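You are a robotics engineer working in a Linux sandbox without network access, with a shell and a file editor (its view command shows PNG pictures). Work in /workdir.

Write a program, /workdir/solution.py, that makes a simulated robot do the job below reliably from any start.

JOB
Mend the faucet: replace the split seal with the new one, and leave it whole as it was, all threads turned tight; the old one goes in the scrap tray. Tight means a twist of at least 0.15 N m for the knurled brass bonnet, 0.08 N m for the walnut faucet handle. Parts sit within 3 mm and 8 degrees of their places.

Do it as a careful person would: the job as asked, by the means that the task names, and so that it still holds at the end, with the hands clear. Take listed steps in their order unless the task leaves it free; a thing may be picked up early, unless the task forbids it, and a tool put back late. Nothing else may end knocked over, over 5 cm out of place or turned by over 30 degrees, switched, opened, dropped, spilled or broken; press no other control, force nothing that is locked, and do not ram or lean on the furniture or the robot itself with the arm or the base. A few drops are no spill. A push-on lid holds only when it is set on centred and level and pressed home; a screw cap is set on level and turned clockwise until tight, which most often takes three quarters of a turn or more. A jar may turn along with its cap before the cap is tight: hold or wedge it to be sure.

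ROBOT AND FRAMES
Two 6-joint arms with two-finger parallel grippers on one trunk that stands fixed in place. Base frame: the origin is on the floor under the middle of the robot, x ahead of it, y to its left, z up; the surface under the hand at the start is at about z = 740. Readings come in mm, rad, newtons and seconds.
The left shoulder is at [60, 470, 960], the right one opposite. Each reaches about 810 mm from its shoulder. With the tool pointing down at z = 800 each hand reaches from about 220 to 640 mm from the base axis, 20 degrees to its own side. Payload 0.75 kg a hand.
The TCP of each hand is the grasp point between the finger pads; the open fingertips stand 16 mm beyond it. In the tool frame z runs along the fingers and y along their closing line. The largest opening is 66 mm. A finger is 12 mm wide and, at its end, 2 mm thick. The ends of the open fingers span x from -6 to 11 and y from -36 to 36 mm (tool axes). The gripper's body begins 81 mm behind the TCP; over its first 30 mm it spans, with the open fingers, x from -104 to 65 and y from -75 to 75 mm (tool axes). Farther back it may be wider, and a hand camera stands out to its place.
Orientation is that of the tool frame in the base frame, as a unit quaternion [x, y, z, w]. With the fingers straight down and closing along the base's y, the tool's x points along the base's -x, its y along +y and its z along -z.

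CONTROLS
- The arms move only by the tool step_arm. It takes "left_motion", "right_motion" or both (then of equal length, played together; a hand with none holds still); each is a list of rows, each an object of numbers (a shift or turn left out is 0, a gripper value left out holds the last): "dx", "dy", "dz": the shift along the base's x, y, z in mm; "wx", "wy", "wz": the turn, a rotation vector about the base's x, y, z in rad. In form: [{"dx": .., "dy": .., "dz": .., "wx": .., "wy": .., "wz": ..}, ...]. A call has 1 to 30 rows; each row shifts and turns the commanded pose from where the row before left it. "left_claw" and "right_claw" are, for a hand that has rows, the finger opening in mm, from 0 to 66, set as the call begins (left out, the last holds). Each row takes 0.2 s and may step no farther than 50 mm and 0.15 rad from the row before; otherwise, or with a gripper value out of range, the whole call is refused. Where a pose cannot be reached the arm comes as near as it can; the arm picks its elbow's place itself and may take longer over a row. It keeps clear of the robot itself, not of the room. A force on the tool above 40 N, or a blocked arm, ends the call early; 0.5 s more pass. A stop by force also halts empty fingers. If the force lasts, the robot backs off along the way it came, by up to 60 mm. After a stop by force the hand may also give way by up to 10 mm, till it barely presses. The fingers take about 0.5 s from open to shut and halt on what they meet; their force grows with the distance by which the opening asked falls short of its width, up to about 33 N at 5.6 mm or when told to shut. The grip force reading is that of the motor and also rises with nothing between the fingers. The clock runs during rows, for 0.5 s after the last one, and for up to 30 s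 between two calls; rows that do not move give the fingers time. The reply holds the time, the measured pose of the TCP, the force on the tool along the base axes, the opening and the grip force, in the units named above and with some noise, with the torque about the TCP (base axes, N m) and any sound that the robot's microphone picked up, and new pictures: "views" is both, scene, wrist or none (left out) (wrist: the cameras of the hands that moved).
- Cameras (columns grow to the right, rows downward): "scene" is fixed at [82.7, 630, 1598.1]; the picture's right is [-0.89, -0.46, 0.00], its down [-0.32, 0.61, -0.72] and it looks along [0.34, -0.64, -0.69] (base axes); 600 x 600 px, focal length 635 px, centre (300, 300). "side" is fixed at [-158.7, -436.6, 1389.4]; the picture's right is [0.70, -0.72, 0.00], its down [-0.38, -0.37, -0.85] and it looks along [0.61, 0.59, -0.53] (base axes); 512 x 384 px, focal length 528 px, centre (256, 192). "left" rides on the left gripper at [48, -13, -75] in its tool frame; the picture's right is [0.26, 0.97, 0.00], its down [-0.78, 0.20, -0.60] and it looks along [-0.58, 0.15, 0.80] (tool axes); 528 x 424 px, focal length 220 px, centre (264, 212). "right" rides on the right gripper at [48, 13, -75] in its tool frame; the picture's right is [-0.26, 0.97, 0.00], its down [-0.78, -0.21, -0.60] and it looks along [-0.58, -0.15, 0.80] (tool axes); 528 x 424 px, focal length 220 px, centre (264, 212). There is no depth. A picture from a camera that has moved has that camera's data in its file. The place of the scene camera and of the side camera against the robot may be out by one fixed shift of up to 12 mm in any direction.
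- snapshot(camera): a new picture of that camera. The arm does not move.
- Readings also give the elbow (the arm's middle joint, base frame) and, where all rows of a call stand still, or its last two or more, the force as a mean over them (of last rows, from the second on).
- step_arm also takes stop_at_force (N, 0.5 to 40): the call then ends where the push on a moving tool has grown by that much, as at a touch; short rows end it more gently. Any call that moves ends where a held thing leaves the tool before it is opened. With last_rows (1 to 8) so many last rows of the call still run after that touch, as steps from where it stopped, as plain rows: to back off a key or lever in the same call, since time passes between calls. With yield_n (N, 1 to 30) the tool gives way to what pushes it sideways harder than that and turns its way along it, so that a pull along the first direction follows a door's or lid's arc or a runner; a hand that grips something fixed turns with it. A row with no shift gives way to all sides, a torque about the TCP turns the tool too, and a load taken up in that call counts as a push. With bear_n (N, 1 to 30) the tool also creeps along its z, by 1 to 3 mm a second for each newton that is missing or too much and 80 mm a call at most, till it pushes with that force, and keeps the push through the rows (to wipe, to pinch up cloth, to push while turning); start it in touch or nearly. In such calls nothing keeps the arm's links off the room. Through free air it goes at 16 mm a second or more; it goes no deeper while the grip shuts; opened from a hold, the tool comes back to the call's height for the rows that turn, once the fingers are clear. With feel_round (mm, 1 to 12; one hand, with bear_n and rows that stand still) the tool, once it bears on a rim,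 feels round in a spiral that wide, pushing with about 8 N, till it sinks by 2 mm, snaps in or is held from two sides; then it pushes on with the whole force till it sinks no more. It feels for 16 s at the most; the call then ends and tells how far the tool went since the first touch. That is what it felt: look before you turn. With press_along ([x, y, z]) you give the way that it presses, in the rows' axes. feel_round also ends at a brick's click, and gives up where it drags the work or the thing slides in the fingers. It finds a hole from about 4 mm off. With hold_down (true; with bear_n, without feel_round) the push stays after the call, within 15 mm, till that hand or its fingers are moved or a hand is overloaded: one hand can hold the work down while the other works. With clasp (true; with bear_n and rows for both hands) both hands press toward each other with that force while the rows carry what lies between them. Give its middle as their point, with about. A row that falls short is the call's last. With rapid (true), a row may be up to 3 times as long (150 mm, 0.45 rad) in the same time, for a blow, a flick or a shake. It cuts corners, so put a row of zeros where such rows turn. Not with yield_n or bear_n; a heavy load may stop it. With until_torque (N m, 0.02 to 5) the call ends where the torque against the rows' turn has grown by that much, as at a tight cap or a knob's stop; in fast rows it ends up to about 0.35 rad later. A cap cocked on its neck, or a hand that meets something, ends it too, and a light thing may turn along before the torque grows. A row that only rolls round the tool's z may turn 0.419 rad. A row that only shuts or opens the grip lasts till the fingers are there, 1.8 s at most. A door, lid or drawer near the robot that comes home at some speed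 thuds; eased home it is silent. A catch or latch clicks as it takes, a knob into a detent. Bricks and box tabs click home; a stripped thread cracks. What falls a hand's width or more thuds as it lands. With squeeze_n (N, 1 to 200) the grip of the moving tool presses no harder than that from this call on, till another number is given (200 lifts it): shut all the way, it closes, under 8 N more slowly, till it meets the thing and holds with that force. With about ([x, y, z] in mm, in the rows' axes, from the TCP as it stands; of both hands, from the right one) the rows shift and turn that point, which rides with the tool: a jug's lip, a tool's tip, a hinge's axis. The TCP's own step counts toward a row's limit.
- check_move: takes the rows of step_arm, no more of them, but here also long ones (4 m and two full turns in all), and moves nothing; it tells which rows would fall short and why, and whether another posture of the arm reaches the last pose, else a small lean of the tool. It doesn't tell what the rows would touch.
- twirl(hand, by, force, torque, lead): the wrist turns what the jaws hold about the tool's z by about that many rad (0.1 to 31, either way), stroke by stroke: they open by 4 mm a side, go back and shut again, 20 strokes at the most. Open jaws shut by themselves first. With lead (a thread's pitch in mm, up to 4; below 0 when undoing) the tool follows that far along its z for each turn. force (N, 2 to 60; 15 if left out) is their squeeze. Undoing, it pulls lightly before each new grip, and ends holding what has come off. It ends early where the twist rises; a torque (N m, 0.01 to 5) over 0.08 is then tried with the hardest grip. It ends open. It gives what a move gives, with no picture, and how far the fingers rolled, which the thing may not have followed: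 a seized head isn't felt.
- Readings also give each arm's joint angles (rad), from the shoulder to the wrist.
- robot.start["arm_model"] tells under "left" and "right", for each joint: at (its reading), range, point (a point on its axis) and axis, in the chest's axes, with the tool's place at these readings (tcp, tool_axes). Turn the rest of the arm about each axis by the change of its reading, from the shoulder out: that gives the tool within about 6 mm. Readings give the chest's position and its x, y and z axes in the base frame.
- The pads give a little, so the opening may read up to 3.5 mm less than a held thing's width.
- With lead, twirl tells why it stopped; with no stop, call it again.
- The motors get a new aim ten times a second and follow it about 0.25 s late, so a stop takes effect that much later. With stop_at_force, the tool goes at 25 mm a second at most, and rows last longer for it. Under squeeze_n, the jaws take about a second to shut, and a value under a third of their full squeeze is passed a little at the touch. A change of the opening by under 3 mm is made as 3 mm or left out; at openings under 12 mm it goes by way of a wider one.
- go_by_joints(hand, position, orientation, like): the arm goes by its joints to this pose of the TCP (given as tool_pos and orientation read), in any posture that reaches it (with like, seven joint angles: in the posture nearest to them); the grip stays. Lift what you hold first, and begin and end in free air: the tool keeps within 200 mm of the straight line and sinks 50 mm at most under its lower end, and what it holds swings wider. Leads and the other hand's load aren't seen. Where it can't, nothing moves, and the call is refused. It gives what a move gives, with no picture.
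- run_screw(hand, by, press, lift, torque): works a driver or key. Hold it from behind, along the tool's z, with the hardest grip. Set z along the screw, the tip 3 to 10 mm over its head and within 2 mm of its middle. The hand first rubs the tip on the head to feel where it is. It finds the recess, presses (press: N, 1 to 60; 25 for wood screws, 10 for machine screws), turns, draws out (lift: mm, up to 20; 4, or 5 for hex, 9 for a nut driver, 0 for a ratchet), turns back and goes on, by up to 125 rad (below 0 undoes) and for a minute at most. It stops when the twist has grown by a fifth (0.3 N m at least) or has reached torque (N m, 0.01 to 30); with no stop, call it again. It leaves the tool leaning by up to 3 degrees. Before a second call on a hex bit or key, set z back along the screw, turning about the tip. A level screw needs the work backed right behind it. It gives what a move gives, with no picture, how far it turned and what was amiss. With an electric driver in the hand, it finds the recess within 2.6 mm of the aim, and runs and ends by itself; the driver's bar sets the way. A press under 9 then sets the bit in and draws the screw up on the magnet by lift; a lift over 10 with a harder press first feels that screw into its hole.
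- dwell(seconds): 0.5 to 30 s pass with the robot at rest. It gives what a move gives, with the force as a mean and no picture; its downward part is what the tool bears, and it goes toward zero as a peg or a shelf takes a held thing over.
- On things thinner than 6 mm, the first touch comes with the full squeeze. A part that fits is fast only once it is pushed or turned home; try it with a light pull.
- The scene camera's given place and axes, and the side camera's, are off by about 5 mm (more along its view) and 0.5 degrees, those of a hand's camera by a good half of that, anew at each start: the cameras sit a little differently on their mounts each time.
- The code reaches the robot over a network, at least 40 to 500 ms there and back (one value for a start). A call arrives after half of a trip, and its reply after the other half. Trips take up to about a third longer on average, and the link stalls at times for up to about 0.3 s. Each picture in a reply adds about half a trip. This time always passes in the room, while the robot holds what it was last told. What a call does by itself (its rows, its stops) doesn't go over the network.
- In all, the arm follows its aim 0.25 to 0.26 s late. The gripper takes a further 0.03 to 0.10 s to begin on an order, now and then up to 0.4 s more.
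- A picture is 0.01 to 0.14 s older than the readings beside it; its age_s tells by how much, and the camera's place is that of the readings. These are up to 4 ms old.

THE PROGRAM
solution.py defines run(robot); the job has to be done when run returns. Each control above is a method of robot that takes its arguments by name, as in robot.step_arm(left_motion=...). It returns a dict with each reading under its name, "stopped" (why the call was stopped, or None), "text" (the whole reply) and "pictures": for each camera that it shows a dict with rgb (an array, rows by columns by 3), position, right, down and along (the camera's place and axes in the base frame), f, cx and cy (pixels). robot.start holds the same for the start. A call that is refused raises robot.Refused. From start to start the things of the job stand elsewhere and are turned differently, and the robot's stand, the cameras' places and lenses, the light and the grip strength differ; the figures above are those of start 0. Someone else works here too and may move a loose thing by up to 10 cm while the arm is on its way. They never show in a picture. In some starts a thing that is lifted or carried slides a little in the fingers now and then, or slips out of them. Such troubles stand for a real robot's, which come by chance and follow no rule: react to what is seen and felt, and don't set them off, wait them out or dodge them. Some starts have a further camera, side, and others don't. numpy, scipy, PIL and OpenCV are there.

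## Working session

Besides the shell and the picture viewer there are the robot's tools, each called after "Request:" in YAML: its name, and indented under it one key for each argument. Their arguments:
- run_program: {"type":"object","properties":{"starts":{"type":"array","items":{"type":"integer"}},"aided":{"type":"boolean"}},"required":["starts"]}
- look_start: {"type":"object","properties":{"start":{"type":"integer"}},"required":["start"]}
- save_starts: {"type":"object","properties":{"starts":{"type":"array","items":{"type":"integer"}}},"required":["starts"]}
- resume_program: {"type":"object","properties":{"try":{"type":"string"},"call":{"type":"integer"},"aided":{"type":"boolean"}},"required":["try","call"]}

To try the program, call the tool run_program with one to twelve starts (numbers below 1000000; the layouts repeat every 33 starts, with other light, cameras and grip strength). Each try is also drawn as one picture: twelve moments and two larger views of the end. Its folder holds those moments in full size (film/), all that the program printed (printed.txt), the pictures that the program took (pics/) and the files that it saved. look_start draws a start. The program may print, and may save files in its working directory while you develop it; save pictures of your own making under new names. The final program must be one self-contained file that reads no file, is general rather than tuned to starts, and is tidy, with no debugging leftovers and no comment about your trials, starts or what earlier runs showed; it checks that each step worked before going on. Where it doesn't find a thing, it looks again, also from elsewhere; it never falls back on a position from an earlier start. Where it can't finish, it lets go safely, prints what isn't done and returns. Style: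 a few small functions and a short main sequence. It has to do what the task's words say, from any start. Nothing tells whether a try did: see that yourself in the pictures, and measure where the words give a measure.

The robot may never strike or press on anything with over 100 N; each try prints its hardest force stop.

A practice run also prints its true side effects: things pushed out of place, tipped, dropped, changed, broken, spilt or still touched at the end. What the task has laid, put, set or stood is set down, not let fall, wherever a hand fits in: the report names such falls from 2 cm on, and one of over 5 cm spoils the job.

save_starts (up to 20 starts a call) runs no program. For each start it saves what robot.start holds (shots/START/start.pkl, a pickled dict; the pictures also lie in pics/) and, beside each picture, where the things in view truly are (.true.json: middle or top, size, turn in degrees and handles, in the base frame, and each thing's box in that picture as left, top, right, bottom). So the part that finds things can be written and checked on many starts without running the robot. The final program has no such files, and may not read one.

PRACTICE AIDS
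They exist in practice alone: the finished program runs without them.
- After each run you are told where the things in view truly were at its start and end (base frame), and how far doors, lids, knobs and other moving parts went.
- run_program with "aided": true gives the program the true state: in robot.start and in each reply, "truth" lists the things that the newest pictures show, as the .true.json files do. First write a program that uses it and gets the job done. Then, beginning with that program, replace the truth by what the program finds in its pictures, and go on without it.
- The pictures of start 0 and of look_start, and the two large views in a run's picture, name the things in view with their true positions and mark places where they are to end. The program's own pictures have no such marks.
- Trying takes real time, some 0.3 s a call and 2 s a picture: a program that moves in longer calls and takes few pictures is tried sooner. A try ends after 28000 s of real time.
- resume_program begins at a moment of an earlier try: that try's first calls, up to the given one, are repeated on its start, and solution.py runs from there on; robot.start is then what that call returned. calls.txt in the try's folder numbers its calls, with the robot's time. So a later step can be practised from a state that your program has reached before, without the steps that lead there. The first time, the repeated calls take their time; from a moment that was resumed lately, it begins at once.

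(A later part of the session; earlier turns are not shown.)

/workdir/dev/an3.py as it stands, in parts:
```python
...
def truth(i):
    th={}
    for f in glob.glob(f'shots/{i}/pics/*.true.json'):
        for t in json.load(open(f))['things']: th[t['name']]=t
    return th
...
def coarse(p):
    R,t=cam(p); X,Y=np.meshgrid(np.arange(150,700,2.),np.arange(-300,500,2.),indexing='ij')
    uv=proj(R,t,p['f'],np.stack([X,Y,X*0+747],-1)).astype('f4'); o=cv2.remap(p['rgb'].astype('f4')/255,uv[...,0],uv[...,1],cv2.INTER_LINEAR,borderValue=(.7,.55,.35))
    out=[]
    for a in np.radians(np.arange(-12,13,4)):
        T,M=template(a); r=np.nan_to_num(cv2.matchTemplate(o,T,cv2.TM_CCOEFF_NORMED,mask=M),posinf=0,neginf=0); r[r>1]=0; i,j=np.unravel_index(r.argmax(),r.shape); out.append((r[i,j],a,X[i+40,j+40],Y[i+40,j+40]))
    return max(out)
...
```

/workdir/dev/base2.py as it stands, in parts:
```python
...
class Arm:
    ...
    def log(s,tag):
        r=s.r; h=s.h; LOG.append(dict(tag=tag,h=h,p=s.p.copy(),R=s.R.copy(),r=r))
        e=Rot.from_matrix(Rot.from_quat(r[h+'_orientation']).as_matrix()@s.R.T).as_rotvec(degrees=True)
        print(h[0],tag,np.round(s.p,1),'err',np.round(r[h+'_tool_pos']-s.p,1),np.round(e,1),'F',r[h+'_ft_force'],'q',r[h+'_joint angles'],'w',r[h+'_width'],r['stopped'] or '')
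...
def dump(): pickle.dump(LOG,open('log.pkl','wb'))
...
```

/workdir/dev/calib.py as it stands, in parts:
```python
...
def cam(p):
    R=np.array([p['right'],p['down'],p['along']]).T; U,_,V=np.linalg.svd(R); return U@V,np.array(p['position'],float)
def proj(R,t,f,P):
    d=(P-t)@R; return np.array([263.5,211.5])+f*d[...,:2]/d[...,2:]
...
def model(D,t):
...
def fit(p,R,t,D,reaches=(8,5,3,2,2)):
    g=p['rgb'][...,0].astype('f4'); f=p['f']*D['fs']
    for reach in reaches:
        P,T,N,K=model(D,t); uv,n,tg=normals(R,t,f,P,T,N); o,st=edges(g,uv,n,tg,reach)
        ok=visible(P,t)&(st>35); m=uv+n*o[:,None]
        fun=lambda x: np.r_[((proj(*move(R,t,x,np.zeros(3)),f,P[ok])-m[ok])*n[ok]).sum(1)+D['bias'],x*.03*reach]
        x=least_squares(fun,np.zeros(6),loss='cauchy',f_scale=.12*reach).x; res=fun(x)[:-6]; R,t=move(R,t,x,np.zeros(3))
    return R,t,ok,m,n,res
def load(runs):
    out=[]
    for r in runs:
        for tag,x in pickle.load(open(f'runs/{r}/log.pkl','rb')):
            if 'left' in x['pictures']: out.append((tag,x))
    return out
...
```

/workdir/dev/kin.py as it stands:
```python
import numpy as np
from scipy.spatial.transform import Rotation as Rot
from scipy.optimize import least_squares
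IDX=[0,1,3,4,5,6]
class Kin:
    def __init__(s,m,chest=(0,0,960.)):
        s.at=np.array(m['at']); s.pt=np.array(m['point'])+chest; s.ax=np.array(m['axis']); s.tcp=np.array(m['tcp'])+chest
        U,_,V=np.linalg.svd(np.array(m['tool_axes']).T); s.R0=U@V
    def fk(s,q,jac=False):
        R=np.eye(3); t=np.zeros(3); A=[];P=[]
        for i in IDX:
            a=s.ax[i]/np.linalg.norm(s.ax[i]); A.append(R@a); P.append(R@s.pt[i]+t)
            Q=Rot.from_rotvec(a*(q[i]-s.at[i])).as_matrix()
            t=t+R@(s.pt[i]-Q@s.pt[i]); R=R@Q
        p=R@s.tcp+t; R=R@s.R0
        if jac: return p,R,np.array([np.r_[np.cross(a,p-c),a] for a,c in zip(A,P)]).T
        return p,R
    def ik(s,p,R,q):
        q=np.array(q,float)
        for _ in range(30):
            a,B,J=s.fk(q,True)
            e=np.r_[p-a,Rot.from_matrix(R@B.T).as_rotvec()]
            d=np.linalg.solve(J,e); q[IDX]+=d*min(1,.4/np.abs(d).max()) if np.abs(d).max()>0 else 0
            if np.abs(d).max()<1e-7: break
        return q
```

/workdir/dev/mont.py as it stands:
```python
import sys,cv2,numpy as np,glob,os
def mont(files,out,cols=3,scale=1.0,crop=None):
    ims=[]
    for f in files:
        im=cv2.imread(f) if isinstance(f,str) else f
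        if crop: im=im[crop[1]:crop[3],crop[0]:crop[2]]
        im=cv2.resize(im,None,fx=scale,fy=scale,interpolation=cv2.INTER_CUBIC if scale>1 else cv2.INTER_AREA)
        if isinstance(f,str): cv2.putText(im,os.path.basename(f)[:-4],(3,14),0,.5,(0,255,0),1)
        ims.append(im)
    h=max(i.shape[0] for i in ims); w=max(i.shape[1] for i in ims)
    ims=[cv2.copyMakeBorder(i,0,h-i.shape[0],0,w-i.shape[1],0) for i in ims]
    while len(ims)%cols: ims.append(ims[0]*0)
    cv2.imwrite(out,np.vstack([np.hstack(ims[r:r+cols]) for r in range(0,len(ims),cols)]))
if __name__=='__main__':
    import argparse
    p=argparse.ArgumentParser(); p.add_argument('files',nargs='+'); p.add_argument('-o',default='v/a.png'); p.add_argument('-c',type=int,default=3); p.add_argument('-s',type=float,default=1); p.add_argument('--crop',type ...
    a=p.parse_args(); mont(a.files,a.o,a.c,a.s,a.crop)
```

View /workdir/runs/009_start3/film.png

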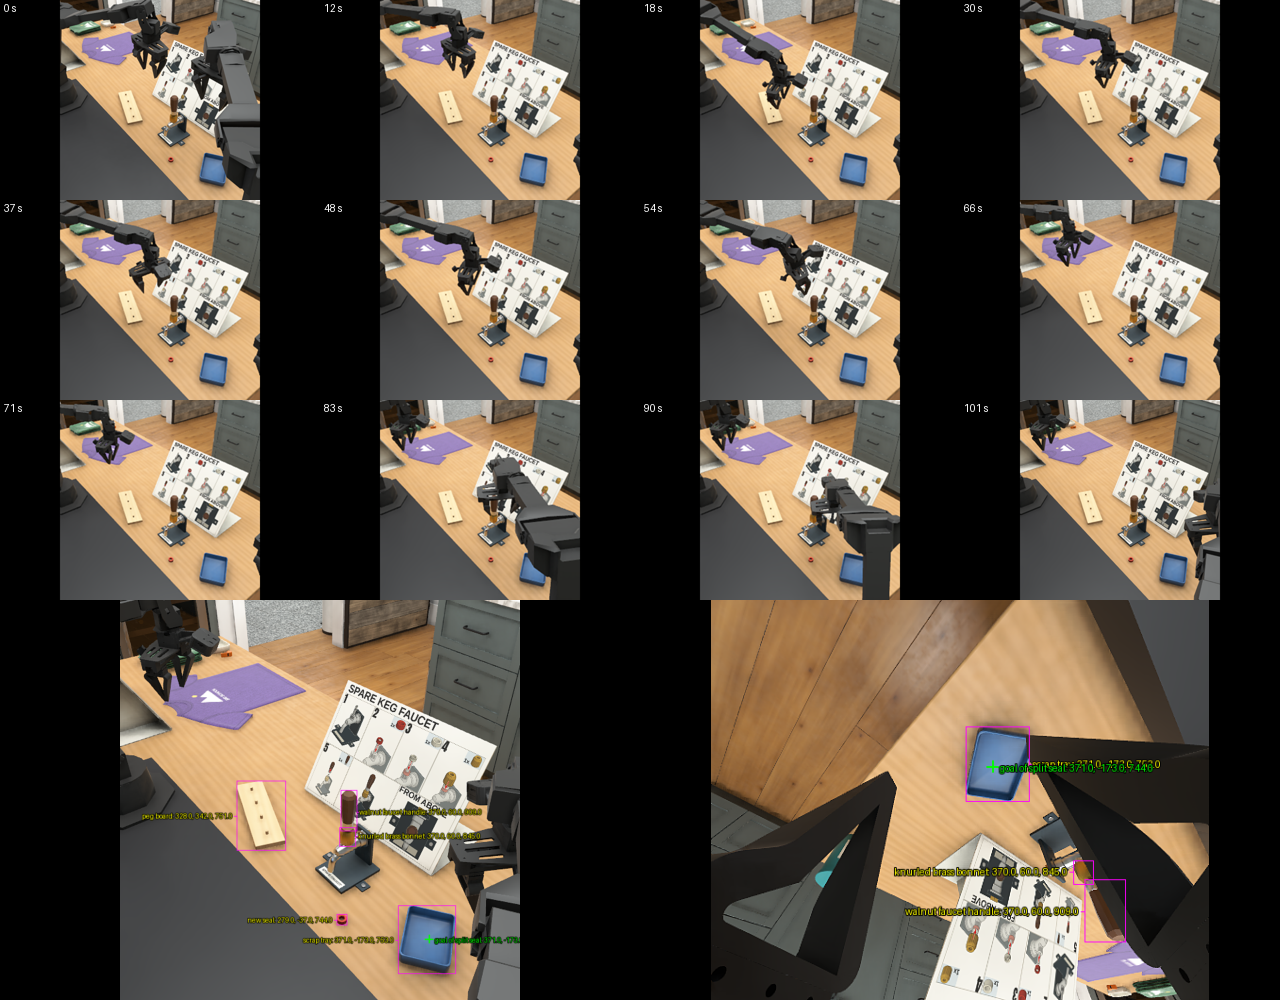

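```bash
cd /workdir
cat > dev/an4.py <<'E'
import sys; sys.path.insert(0,'dev')
from an3 import *
out={}
for s in (3,21,1,24,13,30,6,25):
    L=pickle.load(open(f'runs/009_start{s}/log.pkl','rb')); F=np.r_[truth(s)['walnut faucet handle']['centre'][:2],740]
    rows=[]
    for k,l in enumerate(L):
        h=l['h']; r=l['r']
        if h not in r['pictures']: continue
        p=r['pictures'][h]; sc,a,x,y=coarse(p); R0,t0=cam(p); Q=Rot.from_rotvec([0,0,-a]).as_matrix()
        if np.hypot(x-F[0],y-F[1])>50: continue
        R,t,ok,m,n,res=fit(p,Q@R0,Q@(t0-[x,y,740]),D,(4,3,2,2)); Q=R@R0.T; tcp=np.array(r[h+'_tool_pos'])
        good=(np.abs(res)<.5).sum()
        if s in(3,24): print(s,k,h[0],'sc %.2f'%sc,'tcp err',Q@(tcp-t0)+t+F-tcp,'rot',Rot.from_matrix(Q).as_rotvec(degrees=True),good,ok.sum())
        if good>70: rows.append(dict(k=k,h=h,R=R,t=t,ok=ok,m=m,n=n,res=res))
    out[s]=(F,rows); print(s,len(rows))
pickle.dump(out,open('dev/an4.pkl','wb'))
E
time python3 dev/an4.py
```

```text
3 0 l sc 0.83 tcp err [-12.2  -14.32   4.02] rot [ 0.63 -5.64 -0.98] 200 200
3 1 r sc 0.64 tcp err [ 0.27  1.24 -2.33] rot [ 0.48 -1.95 -0.6 ] 135 138
3 3 l sc 0.60 tcp err [-7.23 -6.77  8.27] rot [ 0.99 -5.01 -2.02] 173 173
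3 4 l sc 0.57 tcp err [-6.66 -1.73  7.62] rot [ 0.7  -5.45 -1.93] 140 148
3 5 l sc 0.72 tcp err [ -8.49 -12.47   6.86] rot [ 1.21 -5.5  -2.04] 186 186
3 6 l sc 0.59 tcp err [-6.31 -7.58  9.  ] rot [ 1.15 -4.79 -1.99] 171 172
3 7 l sc 0.57 tcp err [-5.49 -7.36 10.64] rot [ 1.18 -4.33 -2.8 ] 155 159
3 8 l sc 0.68 tcp err [-7.96 -6.65 10.46] rot [ 1.01 -4.32 -3.66] 152 159
3 9 l sc 0.70 tcp err [-9.31 -5.94  9.24] rot [ 0.38 -3.92 -4.44] 165 172
3 10 l sc 0.67 tcp err [-9.26 -6.16  9.34] rot [ 0.4  -4.01 -4.43] 168 178
3 11 l sc 0.65 tcp err [-7.7  -6.8  10.09] rot [ 0.91 -4.27 -3.84] 150 159
3 13 l sc 0.56 tcp err [-10.01  -9.16   8.88] rot [ 0.68 -4.64 -3.56] 176 186
3 14 l sc 0.65 tcp err [-9.39 -9.3   7.96] rot [ 0.64 -5.15 -2.8 ] 180 184
3 16 l sc 0.58 tcp err [-6.97 -7.16  8.18] rot [ 0.95 -4.75 -2.69] 162 166
3 17 l sc 0.55 tcp err [ 0.6  -1.03  9.  ] rot [ 0.58 -4.11 -2.77] 120 128
3 18 l sc 0.57 tcp err [-8.2  -2.1   6.17] rot [ 0.4  -5.44 -2.52] 145 145
3 19 l sc 0.68 tcp err [ -9.   -11.8    7.13] rot [ 1.22 -5.33 -2.62] 176 183
3 20 l sc 0.79 tcp err [ -4.56 -14.56   7.68] rot [ 1.35 -4.96 -2.63] 191 191
3 21 l sc 0.58 tcp err [ -0.87 -21.12   7.12] rot [ 2.98 -4.97 -2.82] 101 101
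3 22 l sc 0.57 tcp err [-8.06 -7.31  8.04] rot [ 0.96 -4.99 -2.66] 164 165
3 23 l sc 0.63 tcp err [-10.07  -6.47  10.19] rot [ 1.17 -4.97 -2.66] 166 166
3 24 l sc 0.68 tcp err [-11.5   -5.96   8.5 ] rot [ 0.96 -5.23 -2.43] 155 155
3 25 l sc 0.76 tcp err [-11.   -14.57   9.26] rot [ 1.13 -5.1  -2.91] 165 165
3 26 l sc 0.58 tcp err [-9.22  1.67  4.45] rot [ 0.65 -5.62 -2.04] 137 138
3 27 l sc 0.62 tcp err [-5.59 -7.7   7.7 ] rot [ 0.75 -4.55 -2.64] 167 168
3 28 l sc 0.68 tcp err [-12.9   -5.95  10.94] rot [ 1.04 -4.35 -3.68] 161 170
3 32 l sc 0.42 tcp err [19.22 35.06 14.14] rot [ 2.19 -0.23 -4.89] 2 7
3 35 l sc 0.57 tcp err [-5.87  4.48 -7.66] rot [ 1.05 -4.34 -2.38] 106 112
3 38 r sc 0.67 tcp err [-1.05  4.47  0.6 ] rot [ 0.44 -1.34 -0.09] 145 145
3 39 r sc 0.70 tcp err [-2.65  4.67  1.52] rot [ 0.65 -1.29  0.25] 143 146
3 40 r sc 0.68 tcp err [-2.6   4.78  0.46] rot [ 0.56 -1.4   0.13] 137 142
3 41 r sc 0.67 tcp err [-3.82  6.59  0.22] rot [ 0.47 -1.51  0.05] 171 176
3 42 r sc 0.61 tcp err [-2.05  9.74  0.69] rot [-1.38 -1.74 -0.05] 121 124
3 43 r sc 0.66 tcp err [-1.77  4.49 -1.68] rot [ 0.44 -1.66 -0.17] 132 139
3 33
21 32
1 35
24 0 l sc 0.76 tcp err [-6.13 -7.75 -1.22] rot [ 1.89 -4.04 -2.79] 200 208
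24 1 r sc 0.61 tcp err [-8.45  9.77 -3.36] rot [ 0.51 -0.11 -3.54] 86 119
24 3 l sc 0.69 tcp err [-2.6  -2.09  2.56] rot [ 3.04 -3.44 -4.08] 180 181
24 4 l sc 0.64 tcp err [-3.8  2.1 -0.6] rot [ 2.48 -4.49 -3.96] 154 155
24 5 l sc 0.77 tcp err [-7.71 -6.67  0.68] rot [ 3.11 -4.25 -3.94] 179 185
24 6 l sc 0.69 tcp err [-2.53 -2.94  2.67] rot [ 3.17 -3.41 -4.06] 177 181
24 7 l sc 0.64 tcp err [-1.86 -1.66  3.67] rot [ 3.14 -3.16 -4.96] 163 171
24 8 l sc 0.70 tcp err [-3.24 -1.57  3.68] rot [ 2.95 -3.11 -5.93] 161 169
24 9 l sc 0.69 tcp err [-4.26 -1.59  2.54] rot [ 2.45 -2.85 -6.66] 169 185
24 10 l sc 0.69 tcp err [-4.34 -1.42  2.86] rot [ 2.47 -2.81 -6.58] 171 188
24 11 l sc 0.70 tcp err [-3.11 -1.87  3.64] rot [ 2.91 -2.96 -5.93] 162 168
24 13 l sc 0.62 tcp err [-4.25 -3.5   1.71] rot [ 2.67 -3.72 -5.69] 179 188
24 14 l sc 0.69 tcp err [-4.45 -3.69  1.63] rot [ 2.78 -3.97 -4.86] 178 186
24 16 l sc 0.63 tcp err [-3.63 -2.68  2.4 ] rot [ 3.06 -3.58 -4.59] 176 176
24 17 l sc 0.61 tcp err [-0.96  0.43  0.96] rot [ 2.67 -4.22 -4.54] 139 139
24 18 l sc 0.62 tcp err [-2.91  0.45  0.87] rot [ 2.61 -4.04 -4.57] 154 155
24 19 l sc 0.74 tcp err [-5.43 -4.27  0.1 ] rot [ 2.84 -4.06 -4.62] 179 183
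24 20 l sc 0.84 tcp err [-3.44 -6.35  0.7 ] rot [ 2.71 -3.77 -4.6 ] 190 191
24 21 l sc 0.61 tcp err [  0.99 -11.69   1.97] rot [ 3.79 -3.41 -4.77] 100 100
24 22 l sc 0.63 tcp err [-4.68 -2.28  1.83] rot [ 3.03 -3.82 -4.53] 177 177
24 23 l sc 0.64 tcp err [-5.18 -3.54  2.96] rot [ 3.77 -4.16 -4.7 ] 170 178
24 24 l sc 0.74 tcp err [-6.31 -3.83  1.63] rot [ 3.59 -4.43 -4.2 ] 172 172
24 25 l sc 0.82 tcp err [-5.98 -6.67  3.2 ] rot [ 3.52 -4.05 -4.49] 194 194
24 26 l sc 0.62 tcp err [-3.45  1.72 -1.42] rot [ 2.79 -4.43 -4.23] 145 145
24 27 l sc 0.65 tcp err [-2.11 -2.5   2.35] rot [ 2.69 -3.   -4.49] 179 179
24 28 l sc 0.69 tcp err [-6.66 -3.31  3.76] rot [ 3.42 -3.51 -6.17] 168 178
24 31 l sc 0.70 tcp err [-1.97  9.46  4.  ] rot [ 3.66 -2.21 -5.17] 156 168
24 36 l sc 0.69 tcp err [-1.09  9.79  3.8 ] rot [ 3.59 -2.15 -5.25] 154 169
24 38 r sc 0.78 tcp err [-3.94 -2.55  5.35] rot [ 1.5   1.27 -3.62] 135 160
24 39 r sc 0.80 tcp err [-6.66 -4.31  2.21] rot [ 1.94  0.56 -3.99] 139 170
24 40 r sc 0.72 tcp err [-5.18 -2.86  4.4 ] rot [ 1.43  1.02 -3.95] 138 160
24 41 r sc 0.73 tcp err [-7.01 -1.38  3.54] rot [ 1.34  0.93 -4.1 ] 149 176
24 42 r sc 0.50 tcp err [-3.29 -5.39  2.83] rot [ 2.03  1.04 -3.76] 131 142
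24 43 r sc 0.75 tcp err [-4.14 -2.32  4.88] rot [ 0.91  0.69 -3.83] 138 158
24 44 r sc 0.76 tcp err [-4.35 -1.98  3.85] rot [ 1.56  1.26 -3.68] 139 157
24 48 r sc 0.48 tcp err [ -8.95 -11.    12.46] rot [ 0.98 -0.01 -3.88] 110 140
24 36
13 35
30 33
6 33
25 32
real	2m8.237s
user	2m7.852s
sys	0m3.419s
```

```bash
cd /workdir; cat > dev/an5.py <<'E'
import sys; sys.path.insert(0,'dev')
from calib import *
from kin import *
D,V=pickle.load(open('dev/calib.pkl','rb')); D['fs']=1
out=pickle.load(open('dev/an4.pkl','rb'))
def campose(K,q,Rt,pt,Xr,Xp,x,mode):
    q=np.array(q); q2=q.copy(); q2[IDX]+=x[:6]/100
    p0,R0,J=K.fk(q,True)
    if 'g' in mode:
        tau=J[2]/500  # lever of a tool load
        q2[[1,3,5]]+=x[12:15]/100*tau[[1,2,4]]
    p,R=K.fk(q2); p=p+pt-p0; R=R@R0.T@Rt
    Rc=R@Xr@Rot.from_rotvec(x[9:12]/100).as_matrix(); pc=p+R@(Xp+x[6:9])
    if 'b' in mode: pc=pc+x[15:18]
    return Rc,pc
for s,(F,rows) in out.items():
    L=pickle.load(open(f'runs/009_start{s}/log.pkl','rb')); K=Kin(L[0]['r']['arm_model']['left']); data=[]
    for v in rows:
        if v['h']!='left' or v['ok'].sum()<135 or (np.abs(v['res'])<.5).mean()<.9: continue
        r=L[v['k']]['r']; Rc,pc=cam(r['pictures']['left']); Rt=Rot.from_quat(r['left_orientation']).as_matrix(); pt=np.array(r['left_tool_pos'])
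        data.append((r['left_joint angles'],Rt,pt,Rt.T@Rc,Rt.T@(pc-pt),v,r['pictures']['left']['f']))
    Xr=data[0][3]; Xp=np.mean([d[4] for d in data],0)
    for mode in('','b','gb'):
        def fun(x):
            o=[]
            for q,Rt,pt,_,_,v,f in data:
                Rc,pc=campose(K,q,Rt,pt,Xr,Xp,x,mode); P=model(D,v['t'])[0]; ok=v['ok']
                o.append(((proj(Rc,pc-F,f*(1+x[18]/100),P[ok])-v['m'][ok])*v['n'][ok]).sum(1)+D['bias'])
            return np.r_[np.concatenate(o),x*.02]
        x=least_squares(fun,np.zeros(19)).x; x=least_squares(fun,x,loss='cauchy',f_scale=.4).x; r=fun(x)[:-19]
        print(s,'%3s'%mode,len(data),'med %.2f rms %.2f'%(np.median(abs(r)),r.std()),'dq',x[:6]*.573,'X',x[6:9],x[9:12]*.573,'g',x[12:15]*.573,'b',x[15:18],'f',x[18].round(2))
E
time python3 dev/an5.py
```

```text
3     23 med 0.24 rms 0.34 dq [ 1.58 -0.3   0.66 -3.35 -2.47 -8.53] X [  0.77 -17.56  -7.48] [-0.57  5.55 -5.65] g [0. 0. 0.] b [0. 0. 0.] f -0.37
3   b 23 med 0.19 rms 0.31 dq [  1.21   0.36  -0.15  -3.74  -2.33 -52.23] X [-30.47 -39.89  -7.03] [ -0.22  31.17 -40.92] g [-0.  0.  0.] b [-7.29 -0.79  1.47] f -0.48
3  gb 23 med 0.19 rms 0.30 dq [  1.22  -0.18   0.43  -3.76  -2.22 -49.54] X [-28.19 -38.43  -8.89] [ -0.15  29.52 -38.79] g [-0.19  0.63 -0.13] b [-6.6  -1.79 -1.77] f -0.49
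21     17 med 0.21 rms 0.30 dq [ 1.34 -0.21  0.6  -3.09 -1.37 10.87] X [1.02 3.97 0.67] [-0.14 -4.34  6.75] g [0. 0. 0.] b [0. 0. 0.] f -0.09
21   b 17 med 0.20 rms 0.26 dq [ 1.08 -0.34  0.47 -3.23 -1.43  4.79] X [-0.77 -0.53  0.53] [ 0.   -0.82  1.92] g [0. 0. 0.] b [-4.04 -0.52 -2.45] f -0.06
21  gb 17 med 0.20 rms 0.26 dq [ 1.09 -0.35  0.28 -3.21 -1.47  5.07] X [-0.64 -0.52  0.91] [ 0.   -0.95  2.16] g [ 0.04 -0.35  0.19] b [-4.03 -0.19 -2.3 ] f -0.0
1     22 med 0.26 rms 0.55 dq [ -0.19  -1.73   2.06   2.92  -3.32 -22.33] X [-10.26 -19.77   2.59] [ -0.52  16.32 -20.9 ] g [-0.  0.  0.] b [0. 0. 0.] f -1.17
1   b 22 med 0.18 rms 0.33 dq [ -0.6   -0.88   0.21   2.65  -3.   -24.73] X [-12.01 -19.16  -0.7 ] [ -0.13  17.4  -22.77] g [ 0.  0. -0.] b [-11.34   3.68  -5.95] f -0.73
1  gb 22 med 0.17 rms 0.30 dq [ -0.66  -0.18   0.26   2.61  -2.75 -22.13] X [-10.36 -16.87   3.6 ] [ -0.    15.72 -20.73] g [ 0.45  0.79 -3.01] b [-12.46   3.97   0.93] f -0.38
24     26 med 0.21 rms 0.29 dq [ 1.45 -0.32  0.57 -3.89 -1.12 -9.84] X [ -0.83 -10.97  -1.47] [ 0.15  4.6  -4.96] g [0. 0. 0.] b [0. 0. 0.] f -0.04
24   b 26 med 0.18 rms 0.27 dq [ 1.26 -0.51  0.31 -4.01 -1.06  8.12] X [ 3.41  6.13 -1.48] [ 0.11 -6.26  9.44] g [ 0. -0.  0.] b [-3.66 -0.13 -4.16] f -0.23
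24  gb 26 med 0.18 rms 0.26 dq [ 1.29  0.29  0.05 -4.03 -0.86 -4.73] X [ 1.04 -5.03 -0.59] [ 0.12  1.35 -0.94] g [ 0.4   0.34 -0.99] b [-4.14  0.38 -1.73] f -0.28
13     25 med 0.14 rms 0.23 dq [ 0.73 -0.41  0.68 -2.13 -0.6  31.97] X [-5.82 30.48  5.53] [  0.02 -22.52  30.6 ] g [0. 0. 0.] b [0. 0. 0.] f -0.23
13   b 25 med 0.15 rms 0.22 dq [ 0.79 -0.61  0.73 -2.09 -0.5  27.85] X [-3.89 27.24  5.4 ] [ -0.08 -20.03  27.28] g [-0.  0. -0.] b [ 1.12  0.2  -1.47] f -0.15
13  gb 25 med 0.13 rms 0.21 dq [ 0.8   0.2   0.36 -2.08 -0.22 10.67] X [-0.93 13.51  4.51] [-0.17 -9.82 13.47] g [ 0.47  0.19 -0.18] b [ 0.79  0.72 -1.03] f -0.14
30     24 med 0.22 rms 0.43 dq [ 0.19  0.39  0.05 -2.15  0.91 -4.87] X [-0.81  0.66 -5.26] [ 0.12  2.3  -3.21] g [-0.  0.  0.] b [0. 0. 0.] f -1.0
30   b 24 med 0.18 rms 0.30 dq [ 0.72 -0.05  0.46 -1.88  1.31 16.11] X [ 4.25 16.28 -4.69] [-0.34 -9.84 13.58] g [0. 0. 0.] b [ 8.76  0.28 -0.28] f -0.44
30  gb 24 med 0.18 rms 0.29 dq [ 0.71 -0.25  0.7  -1.9   1.46 11.53] X [ 4.11 12.26 -7.07] [-0.34 -7.14  9.91] g [-0.06  0.48  0.42] b [ 8.66  0.08 -4.44] f -0.6
6     20 med 0.21 rms 0.33 dq [-1.01 -1.16  0.95  3.66 -0.55 13.95] X [-1.69  9.7   1.76] [-0.19 -7.46 10.4 ] g [0. 0. 0.] b [0. 0. 0.] f -0.36
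6   b 20 med 0.20 rms 0.28 dq [ -1.14  -0.9    0.05   3.52  -0.34 -18.43] X [-10.65 -13.54   1.09] [ -0.05  11.71 -15.54] g [-0.  0.  0.] b [-4.94  3.13 -3.8 ] f -0.33
6  gb 20 med 0.19 rms 0.28 dq [-1.14  0.13 -0.39  3.52 -0.26 -4.14] X [-5.12 -3.33  2.72] [-0.08  3.17 -4.12] g [ 0.58 -0.02 -0.93] b [-5.62  3.95  0.26] f -0.35
25     23 med 0.16 rms 0.27 dq [ 0.96 -0.1   0.4  -2.04 -1.26  8.23] X [2.26 2.44 5.32] [-0.29 -2.62  3.59] g [0. 0. 0.] b [0. 0. 0.] f -1.12
25   b 23 med 0.16 rms 0.26 dq [ 0.92  0.17  0.24 -2.07 -1.37 12.42] X [2.27 6.32 5.29] [-0.19 -5.14  6.95] g [-0. -0. -0.] b [-1.26  0.9   1.41] f -1.13
25  gb 23 med 0.15 rms 0.25 dq [ 0.9   0.83  0.   -2.07 -1.22 15.24] X [2.52 8.96 4.45] [-0.21 -6.85  9.2 ] g [ 0.43  0.13 -0.09] b [-1.73  1.23  1.69] f -1.22
real	5m50.774s
user	7m6.263s
sys	0m0.410s
```

```bash
cd /workdir
cat > dev/an6.py <<'E'
import sys; sys.path.insert(0,'dev')
from calib import *
from kin import *
np.set_printoptions(precision=1,suppress=True,linewidth=200)
for s in (3,24):
    L=[l for l in pickle.load(open(f'runs/009_start{s}/log.pkl','rb')) if l['h']=='left']; K=Kin(L[0]['r']['arm_model']['left'])
    k0=[i for i,l in enumerate(L) if l['r']['stopped']][0]; l=L[k0]
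    dp=np.array(l['r']['left_tool_pos'])-l['p']; dR=Rot.from_quat(l['r']['left_orientation']).as_matrix()
    R=dR; prevq=None
    for i,l in enumerate(L):
        q=np.array(l['r']['left_joint angles'])
        if i>k0: R=l['R']@L[i-1]['R'].T@R
        qc=K.ik(l['p']+dp,R,q) if i>=k0 else K.ik(l['p'],l['R'],q)
        if prevq is not None: print(s,i,'q',q[IDX].round(2).tolist(),'dq',((q-prevq)[IDX]*1e3).round().astype(int),'e',(qc-q)[IDX]*1e3)
        prevq=q
E
python3 dev/an6.py
python3 - <<'E'
import sys; sys.path.insert(0,'dev')
import json,glob,numpy as np
for i in range(33):
    th={}
    for f in glob.glob(f'shots/{i}/pics/*.true.json'):
        for t in json.load(open(f))['things']: th[t['name']]=t
    c=lambda n: np.array(th[n]['centre'][:2]) if n in th else np.array([np.nan]*2)
    F,S,T,P=c('walnut faucet handle'),c('new seal'),c('scrap tray'),c('peg board'); n=np.linalg.norm
    print(i,'F',F,int(n(F-[60,470])),'seal',S,'L %.0f R %.0f'%(n(S-[60,470]),n(S-[60,-470])),'rel',S-F,'tray',T,'L %.0f R %.0f'%(n(T-[60,470]),n(T-[60,-470])),'relF',T-F,'S-T %.0f'%n(S-T),'peg',P)
print(th['leaflet'],th['scrap tray'],th['new seal'])
E
```

```text
3 1 q [0.92, 0.06, 1.54, 0.0, 1.57, -0.0] dq [ -136  -258   532     5  -262 -1057] e [  0.6 -13.9   8.8  -4.9 -20.5   2.4]
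3 2 q [0.92, 0.06, 1.54, 0.0, 1.57, -1.05] dq [   -1     0     0     0     0 -1048] e [  1.9 -14.2   9.2  -5.6 -20.9   3.5]
3 3 q [0.92, 0.06, 1.54, -0.0, 1.57, 1.04] dq [   0    0    0   -7   -2 2093] e [  1.2 -14.1   9.    2.8 -18.9   4.2]
3 4 q [0.92, 0.06, 1.54, 0.0, 1.57, -0.0] dq [   -2     0     0     7     4 -1045] e [  3.6 -13.9   8.8  -4.9 -22.5   2.4]
3 5 q [0.92, 0.07, 1.73, 0.0, 1.35, -0.01] dq [   0    7  194    0 -222   -4] e [  3.6  10.6  11.   -4.9 -28.1   6.4]
3 6 q [0.92, 0.16, 1.89, 0.0, 1.09, -0.01] dq [   0   94  160    0 -255   -2] e [  3.6  13.2   8.   -4.9 -26.8   8.4]
3 7 q [0.92, 0.3, 1.98, 0.0, 0.88, -0.01] dq [  -2  131   87    0 -218   -1] e [  5.6  15.8   2.1  -4.9 -23.5   9.4]
3 8 q [0.93, 0.34, 1.92, 0.0, 0.91, 0.02] dq [  9  45 -62  -2  33  33] e [ 0.1  0.6 -2.7  0.9  3.7 -1.4]
3 9 q [0.92, 0.23, 1.84, 0.0, 1.11, 0.01] dq [  -4 -108  -75    0  198  -14] e [  4.1 -17.2 -11.    0.4  14.9  13.5]
3 10 q [0.79, 0.24, 1.82, 0.0, 1.12, -0.12] dq [-129    4  -21    0   10 -126] e [  5.2 -12.4  -2.9  -3.    9.1  13.2]
3 11 q [1.05, 0.23, 1.83, 0.0, 1.12, 0.13] dq [257  -7   8   0  -2 250] e [  3.8  -4.3 -12.4   3.8  10.8  15.8]
3 12 q [1.05, 0.16, 1.66, 0.0, 1.36, 0.14] dq [   1  -68 -165    0  243    5] e [  2.8 -24.7  -7.8   3.2  16.6  12.4]
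3 13 q [0.8, 0.16, 1.65, 0.0, 1.37, -0.12] dq [-256   -4   -9   -1    9 -253] e [  3.2 -21.8   2.7  -2.    7.9  11.2]
3 14 q [0.92, 0.23, 1.53, 0.0, 1.4, 0.01] dq [ 127   70 -119    0   31  124] e [ 3.8 -4.1  0.6  1.1 10.2 14.2]
3 15 q [0.92, 0.23, 1.53, 0.0, 1.4, -1.38] dq [    0     0     0    -2     0 -1390] e [ 16.3 -15.2  16.3 -23.4 -11.   25.3]
3 16 q [0.92, 0.23, 1.53, 0.0, 1.4, -0.69] dq [  2   0   0   0   0 690] e [  9.5  -6.6   4.1 -13.1   5.6  26.6]
3 17 q [0.92, 0.23, 1.53, 0.0, 1.4, 0.7] dq [  -2    0    0    3    0 1394] e [-3.2 -9.   7.5 15.   0.7  8.6]
3 18 q [0.92, 0.23, 1.53, 0.0, 1.4, 1.4] dq [  2   0  -2  -3   2 700] e [ -8.4 -18.9  23.5  24.7 -20.5   2.1]
3 19 q [0.92, 0.23, 1.53, 0.0, 1.4, 2.1] dq [  0   0   0   2   0 700] e [ -6.2 -29.2  38.   18.  -40.6   3.1]
3 20 q [0.92, 0.23, 1.53, 0.0, 1.4, 0.02] dq [    0     0    -1    -2     1 -2087] e [ 1.8 -4.1  3.6  3.1  7.2  7.2]
3 21 q [0.92, 0.07, 1.71, 0.0, 1.13, 0.01] dq [  -2 -159  183    3 -267   -7] e [  4.3 -22.4   8.5  -0.7   1.8  14.2]
3 22 q [0.93, 0.24, 1.46, 0.0, 1.19, 0.01] dq [   4  176 -251   -1   60    5] e [-0.3 -1.5 -5.2  0.4  9.5  8.7]
3 23 q [1.0, 0.24, 1.5, -0.19, 1.25, 0.83] dq [  77   -1   33 -190   56  817] e [ -4.6 -25.5  14.4  15.6  -5.3   4.5]
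3 24 q [0.85, 0.22, 1.51, 0.19, 1.24, -0.81] dq [ -158   -20    14   375    -9 -1637] e [  9.   -3.9  -2.  -11.6   7.4  17.6]
3 25 q [0.92, 0.22, 1.52, 0.0, 1.6, 0.01] dq [  77   -3    7 -185  359  820] e [  3.9 -21.4  14.2   1.7  10.4   9.8]
3 26 q [0.93, 0.02, 2.15, 0.0, 0.65, 0.01] dq [   6 -196  632    0 -951   -5] e [ -1.  -19.2   4.9   0.4   9.   13.8]
3 27 q [0.92, 0.08, 1.66, -0.0, 1.42, 0.01] dq [  -6   56 -489   -4  766    5] e [ 4.2  0.4 -0.4  5.1 10.7  9.6]
3 28 q [0.4, -0.38, 2.14, -0.0, 1.4, -0.51] dq [-522 -459  478    0  -20 -525] e [ 2.9 -6.7  8.4 -7.5  8.2 13.5]
3 29 q [0.4, -0.38, 2.14, -0.0, 1.4, -0.51] dq [0 0 0 0 0 0] e [ 2.9 -6.7  8.4 -7.5  8.2 13.5]
3 30 q [0.4, -0.38, 2.14, 0.0, 1.4, -0.52] dq [-3  0  0  2  3 -4] e [ 5.9 -6.7  8.4 -9.5  5.2 17.5]
3 31 q [0.4, -0.38, 2.14, 0.0, 1.4, -0.52] dq [-2  0  0  2  0 -2] e [  7.9  -6.7   8.4 -11.5   5.2  19.5]
3 32 q [0.4, -0.38, 2.14, -0.0, 1.4, -0.52] dq [ 0 -1  0 -4  2  0] e [ 7.9 -5.7  8.4 -7.5  3.2 19.5]
3 33 q [0.4, -0.38, 2.14, 0.0, 1.4, -0.52] dq [ 0  1  0  4  0 -1] e [  7.9  -6.7   8.4 -11.5   3.2  20.5]
3 34 q [0.4, -0.38, 2.14, 0.0, 1.4, -0.52] dq [ 2 -3  0  1  0 -2] e [  5.9  -3.7   8.4 -12.5   3.2  22.5]
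3 35 q [-0.04, -0.63, 2.15, -0.0, 1.64, -0.95] dq [-438 -245    9   -5  242 -431] e [ -0.9 -13.3   5.5 -16.1   3.5   5.8]
24 1 q [0.78, 0.3, 1.21, 0.0, 1.66, -0.0] dq [ -272   -33   339     5  -297 -1054] e [  3.5 -13.5  15.8  -4.9 -25.9   4.3]
24 2 q [0.78, 0.3, 1.22, 0.0, 1.66, -1.04] dq [    0     0     2    -3    -2 -1040] e [  3.8 -14.   14.5  -2.6 -24.5  -2.7]
24 3 q [0.78, 0.3, 1.22, 0.0, 1.66, 1.04] dq [   0    0    0    1    0 2082] e [  3.2 -13.7  14.1  -2.2 -24.4   9.2]
24 4 q [0.78, 0.3, 1.22, 0.0, 1.66, -0.0] dq [    0     0     0     2     2 -1040] e [  3.5 -13.5  13.8  -4.9 -25.9   2.3]
24 5 q [0.78, 0.3, 1.42, 0.0, 1.43, -0.0] dq [   2    2  209    0 -225    0] e [  1.5  -2.   19.   -4.9 -28.6   2.3]
24 6 q [0.78, 0.36, 1.6, 0.0, 1.19, -0.01] dq [   0   64  173    0 -241   -4] e [  1.5  10.1   7.6  -4.9 -25.4   6.2]
24 7 q [0.78, 0.47, 1.68, 0.01, 1.0, -0.01] dq [   0  107   87    2 -192   -2] e [  1.5  13.9   1.1  -6.9 -24.6   8.2]
24 8 q [0.79, 0.52, 1.61, 0.0, 1.04, 0.0] dq [  3  47 -73  -2  44  14] e [ 0.7  0.7 -2.2  1.3  2.1  0.9]
24 9 q [0.79, 0.44, 1.53, 0.0, 1.23, -0.0] dq [  0 -79 -84   0 185  -8] e [  0.7 -24.   -3.    0.8   5.5  10.1]
24 10 q [0.68, 0.44, 1.51, 0.0, 1.24, -0.11] dq [-112    2  -16    0    7 -107] e [  3.2 -17.7  -0.4  -2.6   4.1   8.8]
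24 11 q [0.9, 0.44, 1.51, 0.0, 1.24, 0.1] dq [222  -3  -5  -2   0 215] e [  0.2 -14.    3.4   6.1   3.4  10.5]
24 12 q [0.9, 0.38, 1.33, 0.0, 1.47, 0.11] dq [   0  -51 -173    0  235    1] e [  0.2 -29.4   6.1   5.6   5.1  11.6]
24 13 q [0.68, 0.38, 1.33, 0.0, 1.48, -0.11] dq [-222   -7   -3    0    4 -214] e [  3.2 -23.3  10.3  -0.7   1.9   7.4]
24 14 q [0.79, 0.46, 1.18, 0.0, 1.53, -0.0] dq [ 112   82 -155    0   56  103] e [ 0.6 -3.3  4.4  2.4  4.4 13.7]
24 15 q [0.79, 0.47, 1.16, -0.0, 1.54, -1.39] dq [    2     7   -13    -8     8 -1383] e [ 12.2 -24.8  40.8 -22.3 -30.7  16.2]
24 16 q [0.79, 0.47, 1.16, 0.0, 1.54, -0.7] dq [  2   0   0   5   0 686] e [  4.7 -13.   21.7 -14.2  -8.5  21.8]
24 17 q [0.78, 0.47, 1.16, 0.01, 1.53, 0.69] dq [  -6    0    2    7   -8 1390] e [ -4.6 -18.1  28.   15.7 -10.4  10.6]
24 18 q [0.78, 0.47, 1.16, 0.01, 1.53, 1.39] dq [  0   0   0   0   0 701] e [ -7.5 -32.6  51.3  22.6 -38.    3.8]
24 19 q [0.78, 0.47, 1.17, 0.0, 1.52, 2.09] dq [  0   0   9  -4 -11 698] e [ -4.7 -47.   65.3  19.8 -54.6   6.9]
24 20 q [0.78, 0.47, 1.17, 0.0, 1.54, 0.0] dq [    0     0    -7     0    16 -2082] e [  2.6 -10.3  13.4   2.4  -0.6   3.7]
24 21 q [0.78, 0.3, 1.41, 0.0, 1.22, -0.0] dq [   0 -171  242    0 -314   -7] e [  2.8 -33.2  20.5   2.1  -3.6   9.3]
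24 22 q [0.79, 0.49, 1.08, 0.0, 1.34, 0.0] dq [   2  197 -333    0  115    2] e [ 0.5 -5.1  4.5  2.   5.3  7.7]
24 23 q [0.85, 0.49, 1.13, -0.17, 1.37, 0.78] dq [  63   -3   52 -176   37  780] e [ -0.7 -38.2  28.   13.6  -9.2   7.4]
24 24 q [0.72, 0.47, 1.13, 0.18, 1.38, -0.78] dq [ -126   -23     7   349     5 -1560] e [  3.  -10.6  13.6  -9.7  -4.9  10.4]
24 25 q [0.78, 0.46, 1.15, 0.0, 1.74, -0.0] dq [  58   -2   20 -171  358  778] e [  5.6 -31.9  26.7   0.9  -4.8  11.8]
24 26 q [0.78, 0.22, 1.88, 0.0, 0.73, 0.0] dq [    3  -248   731    -3 -1006     4] e [  3.2 -22.9  13.    4.8  -0.7   2.4]
24 27 q [0.79, 0.3, 1.35, 0.0, 1.51, -0.0] dq [   2   88 -536    3  779   -4] e [ 0.8 -2.6  3.5  0.5  6.6 10.8]
24 28 q [0.42, -0.38, 2.13, 0.0, 1.41, -0.37] dq [-368 -683  777   -2 -100 -368] e [  1.9 -13.2  24.8  -8.3   1.9  13.3]
24 29 q [0.42, -0.38, 2.13, 0.0, 1.41, -0.37] dq [0 0 0 0 0 0] e [  1.9 -13.2  24.8  -8.3   1.9  13.3]
24 30 q [0.42, -0.38, 2.13, 0.0, 1.41, -0.37] dq [ 0 -1  2  0  2  0] e [  1.9 -12.2  22.8  -8.3  -0.1  13.3]
24 31 q [0.42, -0.38, 2.13, 0.0, 1.41, -0.37] dq [ 0  0  0 -1  0  0] e [  1.9 -12.2  22.8  -7.3  -0.1  13.3]
24 32 q [0.42, -0.38, 2.13, 0.0, 1.41, -0.37] dq [0 0 1 0 0 0] e [  1.9 -12.2  21.8  -7.3  -0.1  13.3]
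24 33 q [0.42, -0.38, 2.13, 0.0, 1.41, -0.37] dq [0 0 0 0 0 0] e [  1.9 -12.2  21.8  -7.3  -0.1  13.3]
24 34 q [0.42, -0.38, 2.13, 0.0, 1.41, -0.37] dq [ 0  0  0 -2  2  0] e [  1.9 -12.2  21.8  -5.3  -2.1  13.3]
24 35 q [-0.02, -0.64, 2.15, -0.0, 1.66, -0.81] dq [-438 -259   20   -3  246 -440] e [ -5.  -13.3   9.3 -14.3  -0.7   6.1]
0 F [470. 110.] 545 seal [318. -73.] L 601 R 473 rel [-152. -183.] tray [451. -19.] L 626 R 597 relF [ -19. -129.] S-T 144 peg [311. 241.]
1 F [420. 110.] 509 seal [325. -98.] L 627 R 457 rel [ -95. -208.] tray [ 449. -129.] L 714 R 517 relF [  29. -239.] S-T 128 peg [336. 338.]
2 F [370.  60.] 514 seal [396. -78.] L 643 R 516 rel [  26. -138.] tray [ 357. -187.] L 721 R 410 relF [ -13. -247.] S-T 116 peg [318. 272.]
3 F [370.  60.] 514 seal [279. -37.] L 552 R 485 rel [-91. -97.] tray [ 371. -173.] L 714 R 430 relF [   1. -233.] S-T 164 peg [328. 342.]
4 F [470.  60.] 579 seal [357. -34.] L 585 R 528 rel [-113.  -94.] tray [ 526. -136.] L 764 R 573 relF [  56. -196.] S-T 197 peg [414. 261.]
5 F [470.  60.] 579 seal [318. -31.] L 564 R 509 rel [-152.  -91.] tray [487. -87.] L 702 R 574 relF [  17. -147.] S-T 178 peg [442. 291.]
6 F [370.  60.] 514 seal [ 278. -106.] L 616 R 424 rel [ -92. -166.] tray [385. -91.] L 648 R 499 relF [  15. -151.] S-T 108 peg [313. 290.]
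7 F [420. 110.] 509 seal [520.  38.] L 631 R 685 rel [100. -72.] tray [ 422. -133.] L 703 R 495 relF [   2. -243.] S-T 197 peg [384. 353.]
8 F [470. 160.] 514 seal [362. -53.] L 604 R 515 rel [-108. -213.] tray [450.  18.] L 597 R 625 relF [ -20. -142.] S-T 113 peg [300. 384.]
9 F [470. 210.] 485 seal [348. 183.] L 407 R 714 rel [-122.  -27.] tray [392.  63.] L 525 R 628 relF [ -78. -147.] S-T 128 peg [336. 393.]
10 F [370.  60.] 514 seal [223. -75.] L 569 R 427 rel [-147. -135.] tray [ 403. -183.] L 738 R 447 relF [  33. -243.] S-T 210 peg [318. 309.]
11 F [470.  60.] 579 seal [326. -15.] L 553 R 527 rel [-144.  -75.] tray [ 465. -192.] L 776 R 491 relF [  -5. -252.] S-T 225 peg [337. 201.]
12 F [420.  10.] 584 seal [443. -84.] L 674 R 544 rel [ 23. -94.] tray [ 414. -234.] L 788 R 425 relF [  -6. -244.] S-T 153 peg [335. 217.]
13 F [420. 110.] 509 seal [311. -34.] L 563 R 503 rel [-109. -144.] tray [462. -85.] L 685 R 557 relF [  42. -195.] S-T 159 peg [423. 397.]
14 F [470. 160.] 514 seal [531.  24.] L 649 R 683 rel [  61. -136.] tray [372. -25.] L 585 R 543 relF [ -98. -185.] S-T 166 peg [484. 403.]
15 F [470.  60.] 579 seal [352. -13.] L 564 R 542 rel [-118.  -73.] tray [ 351. -209.] L 739 R 391 relF [-119. -269.] S-T 196 peg [400. 313.]
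16 F [420. 110.] 509 seal [458.  21.] L 600 R 632 rel [ 38. -89.] tray [394. -97.] L 658 R 501 relF [ -26. -207.] S-T 134 peg [397. 339.]
17 F [470.  60.] 579 seal [443. -51.] L 647 R 568 rel [ -27. -111.] tray [ 415. -187.] L 747 R 454 relF [ -55. -247.] S-T 139 peg [nan nan]
18 F [470.  60.] 579 seal [386. 137.] L 466 R 689 rel [-84.  77.] tray [ 451. -124.] L 711 R 522 relF [ -19. -184.] S-T 269 peg [444. 322.]
19 F [370.  60.] 514 seal [ 332. -215.] L 737 R 373 rel [ -38. -275.] tray [ 408. -108.] L 675 R 502 relF [  38. -168.] S-T 131 peg [nan nan]
20 F [470. 210.] 485 seal [345.  96.] L 470 R 634 rel [-125. -114.] tray [nan nan] L nan R nan relF [nan nan] S-T nan peg [374. 413.]
21 F [420.  10.] 584 seal [ 372. -111.] L 659 R 476 rel [ -48. -121.] tray [ 331. -226.] L 747 R 365 relF [ -89. -236.] S-T 122 peg [341. 253.]
22 F [470.  60.] 579 seal [378.  11.] L 558 R 577 rel [-92. -49.] tray [470. -93.] L 696 R 557 relF [   0. -153.] S-T 139 peg [295. 165.]
23 F [370.  60.] 514 seal [457. -35.] L 642 R 589 rel [ 87. -95.] tray [ 353. -129.] L 667 R 450 relF [ -17. -189.] S-T 140 peg [nan nan]
24 F [470.  60.] 579 seal [388.   3.] L 571 R 576 rel [-82. -57.] tray [433. -97.] L 679 R 528 relF [ -37. -157.] S-T 110 peg [nan nan]
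25 F [370.  60.] 514 seal [286.  19.] L 504 R 539 rel [-84. -41.] tray [395. -99.] L 660 R 500 relF [  25. -159.] S-T 161 peg [362. 288.]
26 F [470.  60.] 579 seal [ 389. -195.] L 742 R 429 rel [ -81. -255.] tray [391. -87.] L 648 R 506 relF [ -79. -147.] S-T 108 peg [421. 293.]
27 F [470.  60.] 579 seal [425. -24.] L 614 R 576 rel [-45. -84.] tray [ 519. -171.] L 788 R 548 relF [  49. -231.] S-T 174 peg [369. 306.]
28 F [420. 110.] 509 seal [324.  -9.] L 547 R 531 rel [ -96. -119.] tray [425. -95.] L 673 R 523 relF [   5. -205.] S-T 133 peg [419. 381.]
29 F [370.  60.] 514 seal [276. -20.] L 535 R 499 rel [-94. -80.] tray [ 374. -106.] L 656 R 481 relF [   4. -166.] S-T 130 peg [375. 307.]
30 F [420.  10.] 584 seal [294. -89.] L 606 R 447 rel [-126.  -99.] tray [ 420. -202.] L 762 R 449 relF [   0. -212.] S-T 169 peg [326. 209.]
31 F [370.  10.] 554 seal [294.  95.] L 442 R 612 rel [-76.  85.] tray [ 346. -156.] L 688 R 425 relF [ -24. -166.] S-T 256 peg [359. 287.]
32 F [470. 160.] 514 seal [ 334. -135.] L 664 R 433 rel [-136. -295.] tray [320. 146.] L 415 R 669 relF [-150.  -14.] S-T 281 peg [410. 442.]Traceback (most recent call last):
  File "<stdin>", line 10, in <module>
KeyError: 'leaflet'
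```

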